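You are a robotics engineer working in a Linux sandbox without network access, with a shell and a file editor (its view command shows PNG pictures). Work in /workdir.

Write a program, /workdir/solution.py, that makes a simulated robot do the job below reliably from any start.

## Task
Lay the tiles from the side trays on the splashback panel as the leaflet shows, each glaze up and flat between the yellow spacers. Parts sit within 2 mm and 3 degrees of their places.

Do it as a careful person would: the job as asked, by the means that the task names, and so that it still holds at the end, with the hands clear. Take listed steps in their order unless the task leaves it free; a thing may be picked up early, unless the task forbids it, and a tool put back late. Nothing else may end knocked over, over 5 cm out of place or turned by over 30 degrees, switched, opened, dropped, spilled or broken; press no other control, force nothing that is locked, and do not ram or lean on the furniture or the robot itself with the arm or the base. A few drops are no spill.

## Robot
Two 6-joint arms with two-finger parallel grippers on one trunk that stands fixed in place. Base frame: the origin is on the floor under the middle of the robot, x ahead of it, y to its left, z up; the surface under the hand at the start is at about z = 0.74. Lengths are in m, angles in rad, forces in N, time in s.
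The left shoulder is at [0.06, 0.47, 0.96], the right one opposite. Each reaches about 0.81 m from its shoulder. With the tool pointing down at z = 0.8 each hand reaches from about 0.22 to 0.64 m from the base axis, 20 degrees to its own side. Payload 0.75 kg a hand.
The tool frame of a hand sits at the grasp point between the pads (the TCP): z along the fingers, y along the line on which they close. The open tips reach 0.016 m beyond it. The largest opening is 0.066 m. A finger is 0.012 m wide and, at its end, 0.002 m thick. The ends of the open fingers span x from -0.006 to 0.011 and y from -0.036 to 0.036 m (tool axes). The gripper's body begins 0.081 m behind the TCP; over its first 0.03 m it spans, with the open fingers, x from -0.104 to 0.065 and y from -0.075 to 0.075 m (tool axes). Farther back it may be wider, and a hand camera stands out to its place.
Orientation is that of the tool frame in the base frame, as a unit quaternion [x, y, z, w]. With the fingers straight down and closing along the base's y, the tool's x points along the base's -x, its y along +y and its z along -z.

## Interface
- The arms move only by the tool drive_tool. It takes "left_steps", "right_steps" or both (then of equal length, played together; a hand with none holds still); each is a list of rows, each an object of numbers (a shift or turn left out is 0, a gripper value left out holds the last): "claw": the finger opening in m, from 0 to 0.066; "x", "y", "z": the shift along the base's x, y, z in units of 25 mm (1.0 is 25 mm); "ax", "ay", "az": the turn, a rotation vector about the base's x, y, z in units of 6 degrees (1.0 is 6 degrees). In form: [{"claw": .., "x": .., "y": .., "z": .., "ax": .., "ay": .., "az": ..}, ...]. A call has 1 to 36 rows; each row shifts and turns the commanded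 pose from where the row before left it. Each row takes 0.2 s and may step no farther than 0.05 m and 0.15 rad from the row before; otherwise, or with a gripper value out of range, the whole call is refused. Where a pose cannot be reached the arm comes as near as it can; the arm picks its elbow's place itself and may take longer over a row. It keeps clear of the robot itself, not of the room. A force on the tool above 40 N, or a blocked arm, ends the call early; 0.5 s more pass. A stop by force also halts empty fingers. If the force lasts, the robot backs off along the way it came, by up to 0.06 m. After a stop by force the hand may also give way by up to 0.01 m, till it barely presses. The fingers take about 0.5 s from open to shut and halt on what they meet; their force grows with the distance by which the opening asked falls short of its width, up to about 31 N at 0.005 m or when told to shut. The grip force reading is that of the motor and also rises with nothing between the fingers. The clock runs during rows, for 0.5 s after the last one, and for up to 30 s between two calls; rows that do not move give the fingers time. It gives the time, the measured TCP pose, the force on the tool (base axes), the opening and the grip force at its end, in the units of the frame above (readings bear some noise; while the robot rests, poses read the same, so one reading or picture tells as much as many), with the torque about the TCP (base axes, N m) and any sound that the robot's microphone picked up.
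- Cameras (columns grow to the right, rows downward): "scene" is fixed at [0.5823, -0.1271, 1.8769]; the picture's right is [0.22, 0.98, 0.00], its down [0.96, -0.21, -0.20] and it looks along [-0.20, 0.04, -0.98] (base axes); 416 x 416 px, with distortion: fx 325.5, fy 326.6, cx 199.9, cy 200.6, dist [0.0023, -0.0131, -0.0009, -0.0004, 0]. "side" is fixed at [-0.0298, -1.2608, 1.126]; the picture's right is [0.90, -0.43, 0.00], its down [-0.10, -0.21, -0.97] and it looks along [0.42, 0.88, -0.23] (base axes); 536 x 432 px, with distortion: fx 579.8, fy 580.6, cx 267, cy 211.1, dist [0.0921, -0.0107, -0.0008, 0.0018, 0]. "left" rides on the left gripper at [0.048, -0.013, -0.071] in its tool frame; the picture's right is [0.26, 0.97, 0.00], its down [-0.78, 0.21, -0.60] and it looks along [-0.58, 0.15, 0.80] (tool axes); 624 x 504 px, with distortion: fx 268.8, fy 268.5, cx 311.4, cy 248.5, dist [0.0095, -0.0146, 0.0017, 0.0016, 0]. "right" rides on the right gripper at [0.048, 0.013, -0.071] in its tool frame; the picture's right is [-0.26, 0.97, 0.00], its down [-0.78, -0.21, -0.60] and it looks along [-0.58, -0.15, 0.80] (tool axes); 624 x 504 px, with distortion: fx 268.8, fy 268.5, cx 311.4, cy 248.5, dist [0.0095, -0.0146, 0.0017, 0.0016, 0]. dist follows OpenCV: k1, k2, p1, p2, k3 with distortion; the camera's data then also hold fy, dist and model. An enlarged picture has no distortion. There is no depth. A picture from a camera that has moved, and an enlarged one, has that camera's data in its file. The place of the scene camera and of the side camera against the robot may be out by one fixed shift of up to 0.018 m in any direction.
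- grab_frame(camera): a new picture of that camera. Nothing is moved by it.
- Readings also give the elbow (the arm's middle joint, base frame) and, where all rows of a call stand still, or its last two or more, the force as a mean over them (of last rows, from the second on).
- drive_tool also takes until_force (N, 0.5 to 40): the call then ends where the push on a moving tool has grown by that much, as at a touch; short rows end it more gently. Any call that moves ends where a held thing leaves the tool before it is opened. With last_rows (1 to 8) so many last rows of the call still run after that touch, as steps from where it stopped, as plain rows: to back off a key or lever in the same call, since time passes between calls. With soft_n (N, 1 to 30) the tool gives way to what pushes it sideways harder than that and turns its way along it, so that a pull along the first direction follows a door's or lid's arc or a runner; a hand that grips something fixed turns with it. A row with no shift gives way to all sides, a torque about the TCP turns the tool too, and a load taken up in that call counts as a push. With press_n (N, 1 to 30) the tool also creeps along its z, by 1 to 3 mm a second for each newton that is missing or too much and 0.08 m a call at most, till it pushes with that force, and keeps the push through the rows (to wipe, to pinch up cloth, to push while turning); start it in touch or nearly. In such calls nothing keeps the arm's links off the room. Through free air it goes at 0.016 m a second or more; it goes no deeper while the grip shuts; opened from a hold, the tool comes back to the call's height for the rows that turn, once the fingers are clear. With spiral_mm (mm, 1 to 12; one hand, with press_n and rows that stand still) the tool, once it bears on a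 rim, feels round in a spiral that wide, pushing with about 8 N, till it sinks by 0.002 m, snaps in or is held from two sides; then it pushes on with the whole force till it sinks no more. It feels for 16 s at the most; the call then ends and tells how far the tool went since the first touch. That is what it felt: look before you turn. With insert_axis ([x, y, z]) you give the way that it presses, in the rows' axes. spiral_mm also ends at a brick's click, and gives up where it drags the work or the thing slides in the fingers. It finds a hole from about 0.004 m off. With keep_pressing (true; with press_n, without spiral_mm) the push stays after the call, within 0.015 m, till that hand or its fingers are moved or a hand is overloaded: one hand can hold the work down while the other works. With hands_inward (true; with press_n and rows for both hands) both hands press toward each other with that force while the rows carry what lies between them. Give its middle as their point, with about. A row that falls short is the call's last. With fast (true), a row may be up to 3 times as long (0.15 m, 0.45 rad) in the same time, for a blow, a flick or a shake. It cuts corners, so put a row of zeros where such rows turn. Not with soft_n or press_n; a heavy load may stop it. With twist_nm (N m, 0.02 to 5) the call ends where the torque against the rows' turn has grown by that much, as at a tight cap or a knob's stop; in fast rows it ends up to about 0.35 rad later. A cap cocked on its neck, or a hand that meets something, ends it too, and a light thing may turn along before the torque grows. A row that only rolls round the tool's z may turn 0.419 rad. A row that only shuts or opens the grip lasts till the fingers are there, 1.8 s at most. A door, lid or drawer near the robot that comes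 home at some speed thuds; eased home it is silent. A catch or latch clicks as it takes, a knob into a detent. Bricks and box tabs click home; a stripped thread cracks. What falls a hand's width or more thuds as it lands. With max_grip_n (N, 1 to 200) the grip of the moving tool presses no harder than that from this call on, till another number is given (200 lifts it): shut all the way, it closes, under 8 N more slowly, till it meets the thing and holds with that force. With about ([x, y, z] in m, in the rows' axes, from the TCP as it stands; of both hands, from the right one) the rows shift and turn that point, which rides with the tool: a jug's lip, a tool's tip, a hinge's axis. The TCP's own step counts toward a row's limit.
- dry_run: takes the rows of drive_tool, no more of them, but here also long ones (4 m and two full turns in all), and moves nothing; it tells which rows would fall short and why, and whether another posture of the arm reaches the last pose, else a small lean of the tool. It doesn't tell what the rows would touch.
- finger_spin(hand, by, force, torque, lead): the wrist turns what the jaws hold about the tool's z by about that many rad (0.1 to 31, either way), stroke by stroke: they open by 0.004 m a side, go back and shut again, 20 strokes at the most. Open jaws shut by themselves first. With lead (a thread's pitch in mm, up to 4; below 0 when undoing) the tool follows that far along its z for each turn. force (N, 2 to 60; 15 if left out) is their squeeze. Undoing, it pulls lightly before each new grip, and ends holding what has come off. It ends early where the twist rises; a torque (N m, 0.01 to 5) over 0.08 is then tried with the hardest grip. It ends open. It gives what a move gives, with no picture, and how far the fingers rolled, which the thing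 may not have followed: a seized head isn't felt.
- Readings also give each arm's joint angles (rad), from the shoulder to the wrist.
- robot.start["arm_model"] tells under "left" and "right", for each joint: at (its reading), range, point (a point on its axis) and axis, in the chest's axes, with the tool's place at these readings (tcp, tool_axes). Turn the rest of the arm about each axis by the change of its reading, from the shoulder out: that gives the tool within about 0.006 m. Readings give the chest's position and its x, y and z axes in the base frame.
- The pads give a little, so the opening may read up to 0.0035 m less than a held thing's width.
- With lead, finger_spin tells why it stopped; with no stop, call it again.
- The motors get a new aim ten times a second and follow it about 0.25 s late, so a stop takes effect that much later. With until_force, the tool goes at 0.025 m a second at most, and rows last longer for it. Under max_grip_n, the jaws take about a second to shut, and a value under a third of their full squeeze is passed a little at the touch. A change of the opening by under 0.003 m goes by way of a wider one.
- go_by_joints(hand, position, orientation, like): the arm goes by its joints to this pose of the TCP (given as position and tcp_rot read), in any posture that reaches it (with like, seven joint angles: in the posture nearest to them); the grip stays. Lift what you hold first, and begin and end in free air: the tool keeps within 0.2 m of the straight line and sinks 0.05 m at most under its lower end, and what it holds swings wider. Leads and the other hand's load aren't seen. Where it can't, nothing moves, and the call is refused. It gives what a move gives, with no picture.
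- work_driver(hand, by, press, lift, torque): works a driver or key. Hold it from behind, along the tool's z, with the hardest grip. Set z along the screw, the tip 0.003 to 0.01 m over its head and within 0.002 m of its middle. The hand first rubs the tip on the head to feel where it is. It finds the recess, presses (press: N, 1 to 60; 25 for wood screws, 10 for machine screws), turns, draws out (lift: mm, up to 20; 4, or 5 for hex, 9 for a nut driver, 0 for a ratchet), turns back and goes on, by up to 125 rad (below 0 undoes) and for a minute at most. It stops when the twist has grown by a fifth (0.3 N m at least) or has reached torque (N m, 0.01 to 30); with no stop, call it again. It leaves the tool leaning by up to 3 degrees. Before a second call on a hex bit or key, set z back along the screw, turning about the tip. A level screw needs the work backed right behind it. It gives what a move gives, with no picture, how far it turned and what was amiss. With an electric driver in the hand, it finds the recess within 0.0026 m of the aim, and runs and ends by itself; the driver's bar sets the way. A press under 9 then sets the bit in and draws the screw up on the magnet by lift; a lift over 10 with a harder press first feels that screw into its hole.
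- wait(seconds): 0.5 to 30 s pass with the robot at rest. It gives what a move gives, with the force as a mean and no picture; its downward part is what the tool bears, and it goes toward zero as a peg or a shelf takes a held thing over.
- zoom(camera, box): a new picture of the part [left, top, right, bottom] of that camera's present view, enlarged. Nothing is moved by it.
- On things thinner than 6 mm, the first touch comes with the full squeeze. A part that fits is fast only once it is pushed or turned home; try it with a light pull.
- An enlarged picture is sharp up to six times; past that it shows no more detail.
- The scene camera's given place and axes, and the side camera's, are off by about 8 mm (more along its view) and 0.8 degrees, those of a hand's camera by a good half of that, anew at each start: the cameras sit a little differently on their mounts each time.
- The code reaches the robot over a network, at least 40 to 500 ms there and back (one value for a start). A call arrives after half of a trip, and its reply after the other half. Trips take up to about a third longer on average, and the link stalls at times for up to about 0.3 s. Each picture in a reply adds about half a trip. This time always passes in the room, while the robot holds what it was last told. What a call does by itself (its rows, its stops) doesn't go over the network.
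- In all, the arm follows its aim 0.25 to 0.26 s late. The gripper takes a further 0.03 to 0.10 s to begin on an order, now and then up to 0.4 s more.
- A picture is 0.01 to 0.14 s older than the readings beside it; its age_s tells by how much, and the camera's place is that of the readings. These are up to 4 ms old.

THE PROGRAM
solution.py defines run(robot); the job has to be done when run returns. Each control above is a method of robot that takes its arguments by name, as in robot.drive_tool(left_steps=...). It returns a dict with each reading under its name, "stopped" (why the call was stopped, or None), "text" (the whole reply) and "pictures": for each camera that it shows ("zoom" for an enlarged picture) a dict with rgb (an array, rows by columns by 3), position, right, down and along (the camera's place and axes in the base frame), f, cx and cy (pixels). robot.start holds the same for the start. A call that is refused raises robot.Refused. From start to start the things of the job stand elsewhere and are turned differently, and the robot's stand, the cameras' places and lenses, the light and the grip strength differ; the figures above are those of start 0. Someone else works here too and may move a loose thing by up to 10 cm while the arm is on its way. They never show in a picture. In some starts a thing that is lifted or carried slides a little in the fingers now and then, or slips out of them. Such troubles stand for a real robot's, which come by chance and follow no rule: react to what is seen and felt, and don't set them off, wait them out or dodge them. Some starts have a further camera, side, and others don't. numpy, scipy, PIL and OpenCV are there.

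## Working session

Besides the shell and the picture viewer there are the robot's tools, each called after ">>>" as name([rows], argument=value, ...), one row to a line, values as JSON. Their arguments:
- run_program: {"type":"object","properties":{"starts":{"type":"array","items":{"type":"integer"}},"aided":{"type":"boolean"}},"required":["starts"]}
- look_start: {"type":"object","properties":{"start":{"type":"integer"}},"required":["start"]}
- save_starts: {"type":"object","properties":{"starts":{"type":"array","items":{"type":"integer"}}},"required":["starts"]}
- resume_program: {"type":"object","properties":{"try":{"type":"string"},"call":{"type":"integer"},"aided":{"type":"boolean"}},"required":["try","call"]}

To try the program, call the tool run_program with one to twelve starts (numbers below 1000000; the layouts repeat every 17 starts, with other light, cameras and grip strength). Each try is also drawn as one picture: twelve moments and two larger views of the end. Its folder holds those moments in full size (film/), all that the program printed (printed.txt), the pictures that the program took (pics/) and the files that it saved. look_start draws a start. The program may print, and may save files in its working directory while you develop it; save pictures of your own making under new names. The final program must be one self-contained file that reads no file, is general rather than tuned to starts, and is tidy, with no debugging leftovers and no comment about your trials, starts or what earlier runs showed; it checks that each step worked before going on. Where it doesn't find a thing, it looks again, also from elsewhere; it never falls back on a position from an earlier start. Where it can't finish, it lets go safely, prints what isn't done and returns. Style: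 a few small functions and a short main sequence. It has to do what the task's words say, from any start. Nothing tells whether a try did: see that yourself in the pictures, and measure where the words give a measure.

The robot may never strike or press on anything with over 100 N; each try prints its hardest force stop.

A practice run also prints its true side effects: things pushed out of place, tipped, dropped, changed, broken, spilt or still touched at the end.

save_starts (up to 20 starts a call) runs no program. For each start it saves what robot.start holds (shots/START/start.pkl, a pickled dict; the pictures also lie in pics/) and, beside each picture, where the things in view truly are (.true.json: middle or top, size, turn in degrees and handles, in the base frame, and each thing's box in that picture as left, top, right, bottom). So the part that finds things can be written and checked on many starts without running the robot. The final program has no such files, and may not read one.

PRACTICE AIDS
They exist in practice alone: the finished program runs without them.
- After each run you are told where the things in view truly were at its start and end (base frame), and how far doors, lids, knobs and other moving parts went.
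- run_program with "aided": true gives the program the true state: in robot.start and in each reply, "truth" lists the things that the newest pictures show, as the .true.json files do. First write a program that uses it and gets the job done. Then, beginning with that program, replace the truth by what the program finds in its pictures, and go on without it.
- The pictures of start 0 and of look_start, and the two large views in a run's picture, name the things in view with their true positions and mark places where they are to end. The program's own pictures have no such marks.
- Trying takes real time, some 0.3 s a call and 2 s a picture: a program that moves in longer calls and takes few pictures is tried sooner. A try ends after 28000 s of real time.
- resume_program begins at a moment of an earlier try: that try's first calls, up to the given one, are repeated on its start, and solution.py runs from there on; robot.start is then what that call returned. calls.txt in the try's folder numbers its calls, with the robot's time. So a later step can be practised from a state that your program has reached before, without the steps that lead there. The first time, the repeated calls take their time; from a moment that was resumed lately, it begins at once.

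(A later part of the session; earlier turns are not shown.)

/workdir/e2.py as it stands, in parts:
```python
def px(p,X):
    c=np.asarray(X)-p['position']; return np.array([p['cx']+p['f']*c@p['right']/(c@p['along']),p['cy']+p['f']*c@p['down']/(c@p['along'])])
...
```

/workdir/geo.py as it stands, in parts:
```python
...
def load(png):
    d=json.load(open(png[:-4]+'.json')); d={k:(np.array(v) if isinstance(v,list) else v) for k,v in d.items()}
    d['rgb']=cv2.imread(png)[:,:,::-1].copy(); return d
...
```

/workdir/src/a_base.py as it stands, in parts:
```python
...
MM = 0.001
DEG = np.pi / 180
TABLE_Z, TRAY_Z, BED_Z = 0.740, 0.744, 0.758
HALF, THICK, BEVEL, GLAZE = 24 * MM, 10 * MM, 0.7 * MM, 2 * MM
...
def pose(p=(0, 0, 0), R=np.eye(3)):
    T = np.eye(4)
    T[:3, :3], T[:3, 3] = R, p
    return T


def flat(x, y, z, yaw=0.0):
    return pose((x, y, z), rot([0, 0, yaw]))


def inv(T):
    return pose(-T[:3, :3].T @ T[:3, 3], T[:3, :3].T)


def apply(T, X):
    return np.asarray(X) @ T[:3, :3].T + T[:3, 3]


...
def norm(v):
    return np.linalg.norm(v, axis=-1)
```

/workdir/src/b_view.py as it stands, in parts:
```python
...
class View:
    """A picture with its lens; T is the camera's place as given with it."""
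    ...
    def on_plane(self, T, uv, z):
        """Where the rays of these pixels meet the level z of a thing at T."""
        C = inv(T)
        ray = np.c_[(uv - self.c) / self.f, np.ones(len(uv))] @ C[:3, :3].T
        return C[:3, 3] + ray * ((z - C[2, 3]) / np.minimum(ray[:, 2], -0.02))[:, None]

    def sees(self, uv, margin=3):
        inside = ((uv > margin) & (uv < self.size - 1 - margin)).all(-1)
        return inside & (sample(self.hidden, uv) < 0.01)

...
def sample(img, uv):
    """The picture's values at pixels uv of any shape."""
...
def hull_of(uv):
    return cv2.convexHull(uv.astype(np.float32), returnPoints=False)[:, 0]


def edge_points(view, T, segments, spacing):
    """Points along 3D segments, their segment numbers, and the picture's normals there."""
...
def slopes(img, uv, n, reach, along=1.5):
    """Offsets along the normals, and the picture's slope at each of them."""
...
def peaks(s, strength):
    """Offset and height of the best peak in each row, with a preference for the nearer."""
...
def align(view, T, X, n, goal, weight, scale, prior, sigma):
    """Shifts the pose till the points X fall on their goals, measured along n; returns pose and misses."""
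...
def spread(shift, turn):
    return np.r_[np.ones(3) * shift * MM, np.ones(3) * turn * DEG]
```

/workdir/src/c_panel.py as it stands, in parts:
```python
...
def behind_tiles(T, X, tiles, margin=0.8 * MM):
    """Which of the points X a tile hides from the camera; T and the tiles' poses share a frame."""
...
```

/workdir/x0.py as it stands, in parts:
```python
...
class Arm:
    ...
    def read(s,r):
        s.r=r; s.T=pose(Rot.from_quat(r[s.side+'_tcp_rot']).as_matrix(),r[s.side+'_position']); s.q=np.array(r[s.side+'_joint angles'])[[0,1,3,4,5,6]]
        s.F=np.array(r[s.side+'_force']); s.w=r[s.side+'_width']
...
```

View /workdir/v/a.png

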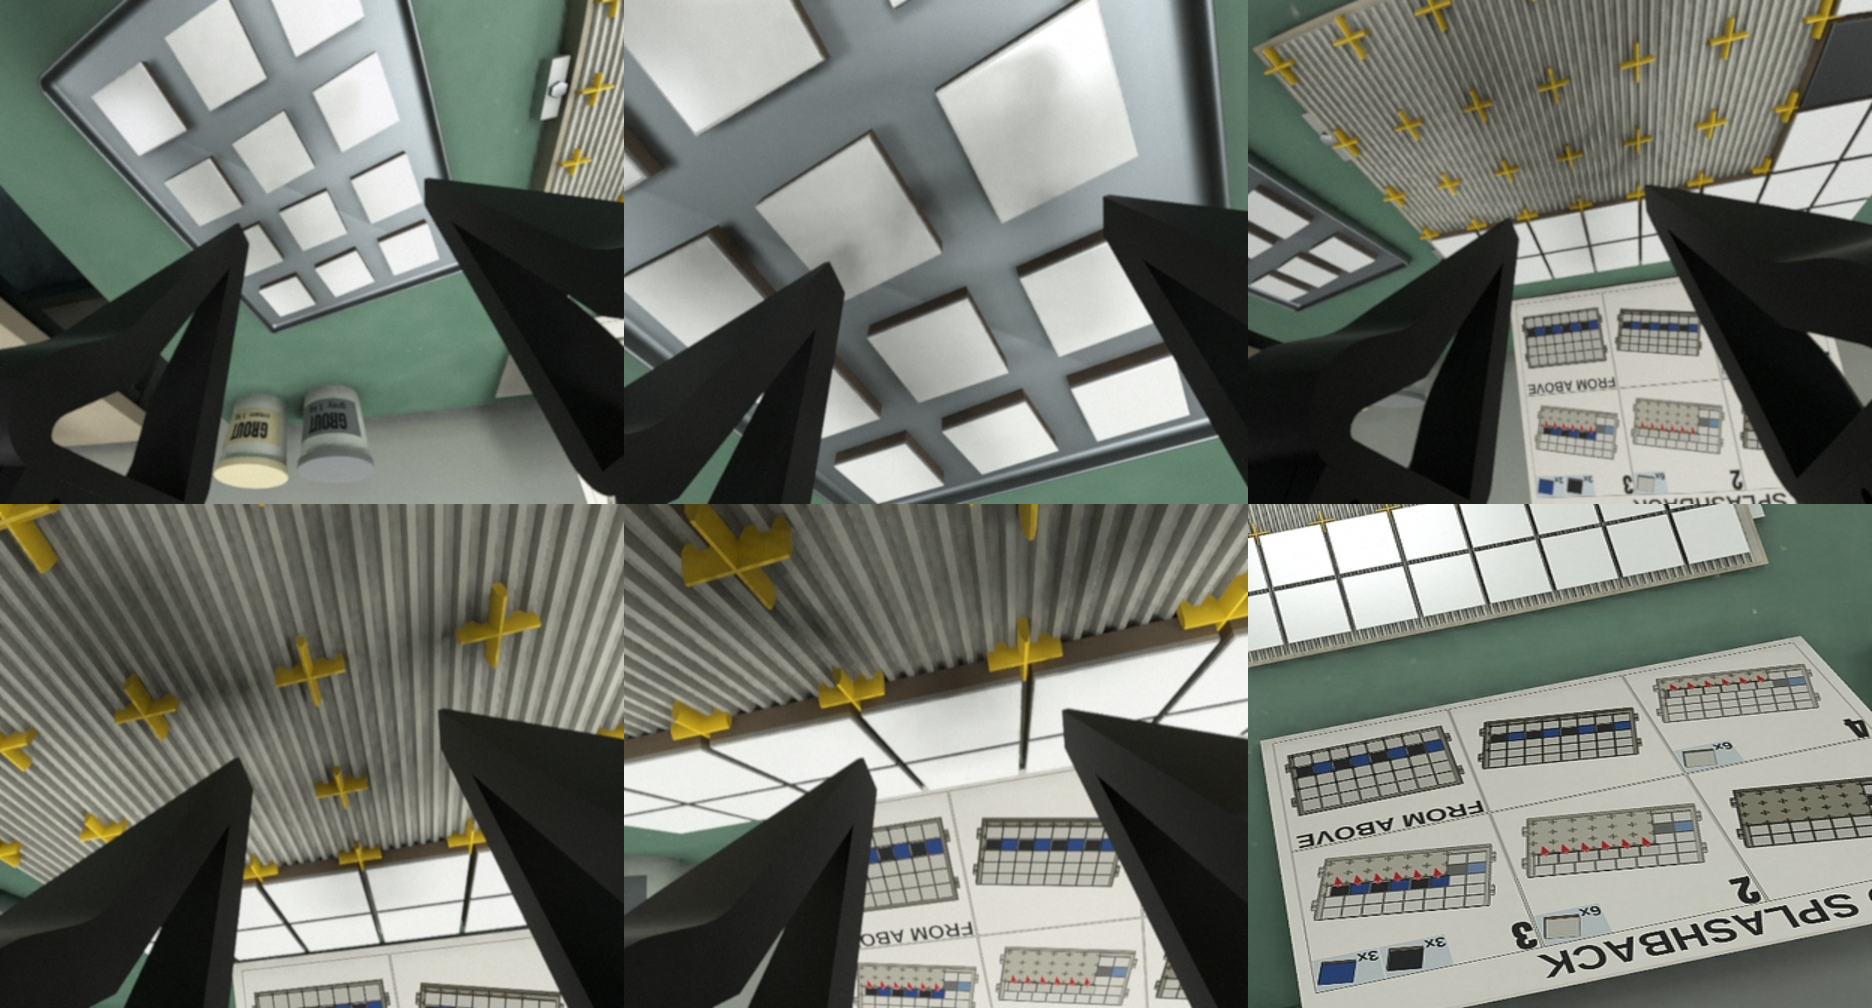

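```bash
cd /workdir && python3 -c "
import pickle,cv2,numpy as np,glob
ims=[]
for f in sorted(glob.glob('runs/005_*/log.pkl')):
    P=pickle.load(open(f,'rb'))
    ims+=[cv2.resize(p['rgb'][:,:,::-1],(624,504)) for p in P if p['tag'] in('traylow',) and p['cam']=='left']
    ims+=[cv2.resize(p['rgb'][:,:,::-1],(624,504)) for p in P if p['tag'] in('ltray',)]
cv2.imwrite('v/a.png',np.vstack([np.hstack(ims[0:6:2]),np.hstack(ims[1:6:2])]))
"
```

```text
(no output)
```

View /workdir/v/a.png

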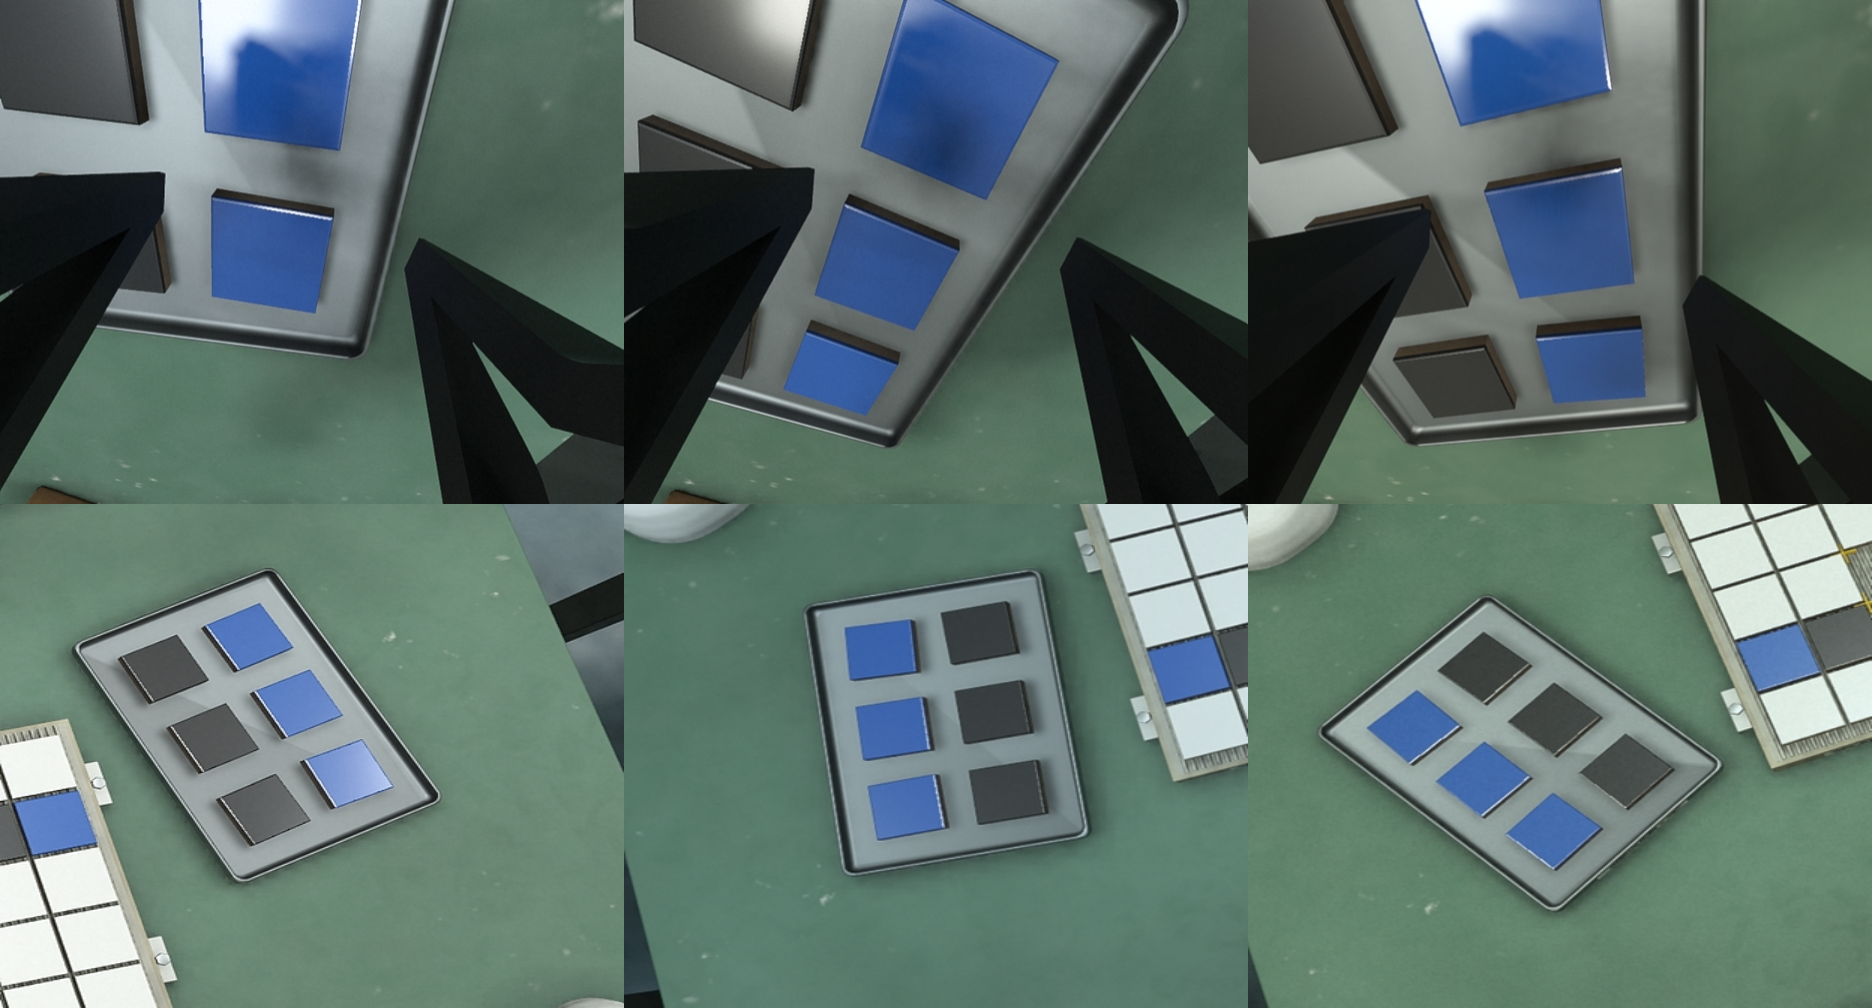

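```bash
cd /workdir && python3 -c "
import pickle,json,numpy as np
np.set_printoptions(precision=4,suppress=True,linewidth=200)
for s in range(17):
    d=pickle.load(open(f'shots/{s}/start.pkl','rb')); t=json.load(open(f'shots/{s}/pics/000_scene.true.json'))['things']
    m=d['arm_model']['right']; p=np.array(m['point'])
    w=np.array([x['centre'] for x in t if 'white' in x['name']]); c=np.array([x['centre'] for x in t if 'white' not in x['name']])
    print(s,d['chest position'],p[1],'%.4f %.4f %.4f'%(np.linalg.norm(p[3]-p[1]),np.linalg.norm(p[5]-p[3]),np.linalg.norm(m['tcp']-p[5])),set(w[:,2]),w.mean(0)[:2],c.mean(0)[:2],d['left_position'],d['right_position'],d['pictures']['scene']['position'])
print(d['arm_model']); print(d.keys())
"
```

```text
0 [0.0, 0.0, 0.96] [ 0.06 -0.47  0.  ] 0.3058 0.3000 0.1998 {np.float64(0.749)} [ 0.5162 -0.4444] [0.4383 0.3443] [0.3394, 0.0957, 0.9974] [0.3579, -0.2894, 0.9866] [ 0.5823 -0.1271  1.8769]
1 [-0.0, 0.0, 0.96] [ 0.06 -0.47  0.  ] 0.3058 0.2999 0.1997 {np.float64(0.749)} [ 0.5898 -0.4514] [0.422  0.3363] [0.347, 0.0582, 0.9828] [0.3038, -0.1806, 1.0837] [0.1001 0.2181 2.1715]
2 [0.0, 0.0001, 0.9599] [ 0.06 -0.47  0.  ] 0.3058 0.3000 0.1997 {np.float64(0.749)} [ 0.5689 -0.3942] [0.4782 0.4133] [0.3269, 0.1339, 1.0351] [0.3216, -0.1454, 1.0413] [ 0.2604 -0.1128  1.858 ]
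3 [-0.0001, 0.0002, 0.9598] [ 0.06 -0.47  0.  ] 0.3059 0.3000 0.1997 {np.float64(0.749)} [ 0.4834 -0.4484] [0.503 0.336] [0.3426, 0.0822, 1.0001] [0.3691, -0.2807, 1.0717] [ 0.6358 -0.2362  2.2049]
4 [-0.0, -0.0001, 0.9601] [ 0.06 -0.47  0.  ] 0.3059 0.2999 0.1997 {np.float64(0.749)} [ 0.6608 -0.4106] [0.4913 0.3715] [0.2832, 0.0563, 1.067] [0.2935, -0.7482, 1.0482] [0.0514 0.1365 2.2489]
5 [-0.0001, 0.0001, 0.9599] [ 0.06 -0.47  0.  ] 0.3058 0.3000 0.1997 {np.float64(0.749)} [ 0.612  -0.4268] [0.5315 0.342 ] [0.2835, 0.0532, 1.0486] [0.4747, -0.3248, 0.9894] [0.6754 0.2276 1.8235]
6 [0.0001, -0.0001, 0.96] [ 0.06 -0.47  0.  ] 0.3059 0.3000 0.1997 {np.float64(0.749)} [ 0.5635 -0.3715] [0.4745 0.3987] [0.3846, 0.1604, 0.9849] [0.318, -0.1537, 1.0586] [0.5233 0.0957 1.8641]
7 [0.0001, 0.0, 0.9601] [ 0.06 -0.47  0.  ] 0.3059 0.3000 0.1998 {np.float64(0.749)} [ 0.5842 -0.4891] [0.4468 0.3182] [0.2844, 0.0481, 1.0523] [0.381, -0.2845, 0.9936] [ 0.1328 -0.1188  2.2081]
8 [0.0001, -0.0, 0.9599] [ 0.06 -0.47  0.  ] 0.3059 0.3000 0.1998 {np.float64(0.749)} [ 0.4832 -0.4434] [0.5277 0.3773] [0.2843, 0.0491, 1.0627] [0.3376, -0.2461, 1.0506] [ 0.1514 -0.459   2.1518]
9 [-0.0001, -0.0001, 0.9598] [ 0.06 -0.47  0.  ] 0.3058 0.3000 0.1997 {np.float64(0.749)} [ 0.5594 -0.4506] [0.4252 0.3655] [0.2791, 0.0746, 1.0637] [0.336, -0.2483, 1.0411] [ 0.495  -0.1382  1.9211]
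10 [0.0002, 0.0, 0.96] [ 0.06 -0.47  0.  ] 0.3059 0.3000 0.1997 {np.float64(0.749)} [ 0.4856 -0.4275] [0.5038 0.3678] [0.399, 0.1199, 0.9582] [0.4703, -0.3673, 1.0156] [0.2388 0.1831 1.8344]
11 [-0.0002, -0.0001, 0.9599] [ 0.06 -0.47  0.  ] 0.3058 0.3000 0.1997 {np.float64(0.749)} [ 0.4696 -0.4161] [0.531  0.3785] [0.339, 0.0983, 1.0479] [0.4207, -0.2901, 1.0075] [0.292  0.0422 1.8698]
12 [0.0002, -0.0001, 0.96] [ 0.06 -0.47  0.  ] 0.3059 0.3000 0.1997 {np.float64(0.749)} [ 0.4752 -0.4256] [0.493  0.3433] [0.341, 0.0883, 0.9926] [0.3657, -0.2015, 1.0484] [ 0.3016 -0.1927  1.8712]
13 [0.0002, 0.0, 0.96] [ 0.06 -0.47  0.  ] 0.3058 0.3000 0.1997 {np.float64(0.749)} [ 0.4848 -0.4276] [0.5088 0.3522] [0.3487, 0.0491, 0.9906] [0.4413, -0.3573, 1.0598] [ 0.268  -0.0185  1.8488]
14 [0.0001, -0.0001, 0.96] [ 0.06 -0.47  0.  ] 0.3059 0.3001 0.1997 {np.float64(0.749)} [ 0.4961 -0.4528] [0.4557 0.3185] [0.3447, 0.0729, 1.0317] [0.3771, -0.3064, 1.0204] [0.2371 0.1805 1.8118]
15 [-0.0, -0.0001, 0.9599] [ 0.06 -0.47  0.  ] 0.3059 0.3000 0.1998 {np.float64(0.749)} [ 0.6318 -0.3743] [0.454  0.3885] [0.3945, 0.1328, 0.9584] [0.364, -0.2037, 1.0352] [0.2505 0.1443 1.8871]
16 [0.0, -0.0, 0.96] [ 0.06 -0.47  0.  ] 0.3058 0.3000 0.1997 {np.float64(0.749)} [ 0.5821 -0.4127] [0.5435 0.4042] [0.3383, 0.0994, 0.9951] [0.265, -0.1133, 1.0762] [ 0.2847 -0.2779  1.857 ]
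{'left': {'at': [0.92642, 0.3824, 0.0, 1.2596, 0.0007, 1.5139, 0.91961], 'range': [[-3.05433, 3.05433], [-1.81514, 1.22173], [0.0, 0.0], [0.03491, 3.10669], [-3.05433, 3.05433], [-1.8326, 2.19911], [-3.05433, 3.05433]], 'point': [[0.06, 0.47, -0.048], [0.06, 0.47, 0.0], [0.06, 0.47, 0.0], [0.1604, 0.3363, 0.2561], [0.2803, 0.1769, 0.2419], [0.3402, 0.0971, 0.2347], [0.3393, 0.0983, 0.13]], 'axis': [[0.0, 0.0, -1.0], [0.7994, 0.6008, 0.0], [0.0, 0.0, 0.0], [0.7994, 0.6008, 0.0], [-0.5992, 0.7974, 0.0712], [0.7994, 0.6008, -0.0007], [0.0092, -0.0112, 0.9999]], 'slides': [False, False, False, False, False, False, False], 'tcp': [0.3384, 0.0993, 0.035], 'tool_axes': [[-0.9999, 0.0059, 0.0085], [0.006, 0.9999, 0.0111], [-0.0084, 0.0112, -0.9999]]}, 'right': {'at': [1.04807, 0.19391, 0.0, 1.26693, 0.00332, 1.69559, 1.04371], 'range': [[-3.05433, 3.05433], [-1.81514, 1.22173], [0.0, 0.0], [0.03491, 3.10669], [-3.05433, 3.05433], [-1.8326, 2.19911], [-3.05433, 3.05433]], 'point': [[0.06, -0.47, -0.048], [0.06, -0.47, 0.0], [0.06, -0.47, 0.0], [0.118, -0.3693, 0.2829], [0.2173, -0.1971, 0.3048], [0.2669, -0.1109, 0.3158], [0.2658, -0.1121, 0.2111]], 'axis': [[0.0, 0.0, 1.0], [-0.8664, 0.4993, 0.0], [0.0, 0.0, 0.0], [-0.8664, 0.4993, 0.0], [0.4963, 0.8612, 0.1097], [-0.8666, 0.499, 0.0032], [-0.0102, -0.0112, -0.9999]], 'slides': [False, False, False, False, False, False, False], 'tcp': [0.2649, -0.1132, 0.1161], 'tool_axes': [[-0.9999, -0.0038, 0.0095], [-0.0039, 0.9999, -0.0112], [-0.0094, -0.0112, -0.9999]]}}
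dict_keys(['stopped', 'text', 'clock', 'left_position', 'left_tcp_rot', 'left_force', 'left_wrist_torque', 'left_width', 'left_gripper_force', 'left_joint angles', 'left_elbow', 'right_position', 'right_tcp_rot', 'right_force', 'right_wrist_torque', 'right_width', 'right_gripper_force', 'right_joint angles', 'right_elbow', 'chest position', 'chest axes', 'pictures', 'arm_model'])
```

```bash
cd /workdir && sed -i 's/^BAR = .*/BAR = np.array([9.9, 1.2, 0.34, 2.8, 5.0]) * MM/' src/a_base.py && cat > src/d_tiles.py <<'EOF'


# ---------------------------------------------------------------- tiles

def ring(half, z):
    return np.array([[1, 1, 0], [-1, 1, 0], [-1, -1, 0], [1, -1, 0]]) * half + [0, 0, z]


BODY = np.r_[ring(HALF, 0), ring(HALF, THICK - BEVEL), ring(HALF - BEVEL, THICK)]
TOP_EDGE, FOOT_EDGE, GLAZE_EDGE = range(3)


def tile_outline(view, T, colour, others=()):
    """Visible points on a tile's outline and on the lower border of its glaze, with normals and kinds."""
    hull = hull_of(view.px(T, BODY))
    pairs = np.c_[hull, np.roll(hull, -1)]
    segments = list(BODY[pairs])
    kinds = [FOOT_EDGE if pair.min() < 4 else TOP_EDGE for pair in pairs]
    glaze, eye = ring(HALF, THICK - GLAZE), inv(T)[:3, 3]
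    for a, b in zip(np.roll(glaze, -1, 0), glaze):
        outward = (a + b) * [1, 1, 0] / (2 * HALF)
        if colour != "black" and eye @ outward > HALF + 0.06 * norm(eye):
            segments.append([a, b])
            kinds.append(GLAZE_EDGE)
    X, k, n = edge_points(view, T, segments, 4.0)
    kind, uv = np.array(kinds)[k], view.px(T, X)
    away = np.where((kind == GLAZE_EDGE)[:, None], view.px(T, X - [0, 0, MM]) - uv, n)
    n = n * np.sign((away * n).sum(1))[:, None]
    keep = view.sees(uv) & ~behind_tiles(T, X, others, -0.3 * MM)
    return X[keep], n[keep], kind[keep]


def fit_tile(view, T, colour, others=(), reaches=(12, 6, 3, 2), sigma=spread(8, 3)):
    """Refines a tile's pose in the camera's frame; returns it and the share of its edges that were found."""
    prior = T
    for reach in reaches:
        X, n, kind = tile_outline(view, T, colour, others)
        if len(X) < 25:
            return prior, 0.0
        uv = view.px(T, X)
        s, slope = slopes(view.rgb, uv, n, reach)
        strength = np.choose(kind[:, None], [norm(slope) / 1.5, slope[..., 1], -slope[..., 2]])
        offset, height = peaks(s, strength)
        weight = np.clip((height - 5) / 20, 0, 1)
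        T, miss = align(view, T, X, n, uv + offset[:, None] * n, weight, max(reach / 2.5, 0.8), prior, sigma)
    view.tile_last = X, n, uv + offset[:, None] * n, weight, miss, kind
    return T, ((abs(miss) < 1.2) & (weight > 0.1)).mean()


def square_scores(image, known, step):
    """For a picture from above: how well each pixel fits as the middle of a tile's top, and at which turn."""
    size, half = len(image), HALF / step
    smooth = cv2.GaussianBlur(image, (0, 0), 0.8)
    gx, gy = cv2.Sobel(smooth, -1, 1, 0), cv2.Sobel(smooth, -1, 0, 1)
    level = 12 + 0.25 * cv2.blur(smooth.max(2), (5, 5))
    length, middle = int(1.7 * half) | 1, ((size - 1) / 2,) * 2
    best, turns = np.zeros((2, size, size), np.float32)
    for degrees in range(0, 90, 3):
        c, s = np.cos(degrees * DEG), np.sin(degrees * DEG)
        across = [np.abs(g).max(2) / 4 for g in (float(c) * gx + float(s) * gy, float(c) * gy - float(s) * gx)]
        turn = cv2.getRotationMatrix2D(middle, degrees, 1)
        seen = cv2.warpAffine(known, turn, (size, size))
        sides, insides = [], []
        for axis, box in enumerate([(1, length), (length, 1)]):
            edge = np.maximum(across[axis] - 2 * across[1 - axis], 0)
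            edge = cv2.warpAffine(edge / (edge + 0.4 * level), turn, (size, size)) * seen
            line = (cv2.blur(edge, box) + 0.02) / (cv2.blur(seen, box) + 0.1)
            sides += [np.roll(line, sign * round(half), 1 - axis) for sign in (-1, 1)]
            insides.append(cv2.blur(edge, (length - 4, length - 4)))
        score = np.prod(sides, 0) ** 0.25 - 1.5 * np.maximum(*insides)
        score = cv2.warpAffine(score, turn, (size, size), flags=cv2.WARP_INVERSE_MAP | cv2.INTER_LINEAR)
        turns[score > best] = degrees * DEG
        best = np.maximum(best, score)
    return best, turns


def find_squares(view, T, radius, least=0.3, step=MM):
    """Poses of the level tiles that lie within the radius of a place T, in that place's frame, the clearest first."""
    count = round((radius + 1.5 * HALF) / step)
    y, x = np.mgrid[-count:count + 1, -count:count + 1] * step
    X = np.stack([x, y, np.full_like(x, THICK)], -1)
    uv = view.px(T, X)
    known = cv2.erode((view.sees(uv) & (apply(T, X)[..., 2] > 0.02)).astype(np.float32), np.ones((3, 3)))
    score, turns = square_scores(sample(view.rgb, uv), known, step)
    score[np.hypot(x, y) > radius] = 0
    found = []
    while score.max() > least:
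        at = np.unravel_index(score.argmax(), score.shape)
        found.append((flat(x[at], y[at], 0, turns[at]), score[at]))
        score[np.hypot(x - x[at], y - y[at]) < 1.6 * HALF] = 0
    return found


def glaze_of(view, T):
    """The median colour of a tile's top, or None where too little of it shows."""
    grid = np.linspace(-0.8, 0.8, 9) * HALF
    uv = view.px(T, [[x, y, THICK] for x in grid for y in grid])
    seen = view.sees(uv)
    return np.median(sample(view.rgb, uv[seen]), 0) if seen.sum() > 20 else None
EOF
cat > dev.py <<'EOF'
import glob,pickle,time,json,sys
for _f in sorted(glob.glob('/workdir/src/[a-y]_*.py')): exec(compile(open(_f).read(),_f,'exec'))
np.set_printoptions(precision=2,suppress=True,linewidth=200)
def canvas(v,S=2): return cv2.resize(np.clip(v.rgb[:,:,::-1],0,255).astype(np.uint8),None,fx=S,fy=S,interpolation=cv2.INTER_CUBIC)
def poly(im,U,col,S=2,closed=True):
    if abs(U).max()<5000: cv2.polylines(im,[(((U+.5)*S-.5)*16).astype(np.int32)],closed,col,1,cv2.LINE_AA,4)
def dots(im,U,col,S=2,r=14):
    for u in U: cv2.circle(im,tuple((((u+.5)*S-.5)*16).astype(int)),r,col,-1,cv2.LINE_AA,4)
def grid(ims,cols,out='v/a.png'):
    h=max(i.shape[0] for i in ims); w=max(i.shape[1] for i in ims)
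    ims=[np.pad(i,((0,h-i.shape[0]),(0,w-i.shape[1]),(0,0))) for i in ims]
    while len(ims)%cols: ims.append(ims[0]*0)
    cv2.imwrite(out,np.vstack([np.hstack(ims[i:i+cols]) for i in range(0,len(ims),cols)]))
U6=np.array([1e3]*3+[57.3]*3)
EOF
cat > t_tiles.py <<'EOF'
from dev import *
ims=[]
for k,f in enumerate(sorted(glob.glob('runs/005_*/log.pkl'))):
    P=pickle.load(open(f,'rb'))
    for p in P:
        if p['tag'] not in('rtray','ltray','panel'): continue
        v=View(p); c=v.on_plane(inv(v.T),v.size[None]/2,TRAY_Z)[0]; T=inv(v.T)@pose(c)
        t0=time.time(); F=find_squares(v,T,.24,.15); dt=time.time()-t0
        im=canvas(v,1.5); out=[]
        for W,s in F:
            U=v.px(T@W,ring(HALF,THICK)); poly(im,U,(0,0,255) if s>.3 else (0,255,255),1.5)
            cv2.putText(im,'%d'%(s*100),tuple((U.mean(0)*1.5-[10,-4]).astype(int)),0,.45,(255,0,255),1)
        ims.append(im); print(p['tag'],len(F),dt)
grid(ims[:9],3)
EOF
python3 t_tiles.py
```

```text
panel 22 1.3522326946258545
rtray 13 1.2843818664550781
ltray 14 1.334836721420288
panel 22 1.5327708721160889
rtray 12 1.23539400100708
ltray 20 1.2656779289245605
panel 22 1.2930107116699219
rtray 11 1.2983834743499756
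ltray 19 1.2378973960876465
panel 21 1.2329182624816895
rtray 12 1.2956161499023438
ltray 12 1.2389414310455322
```

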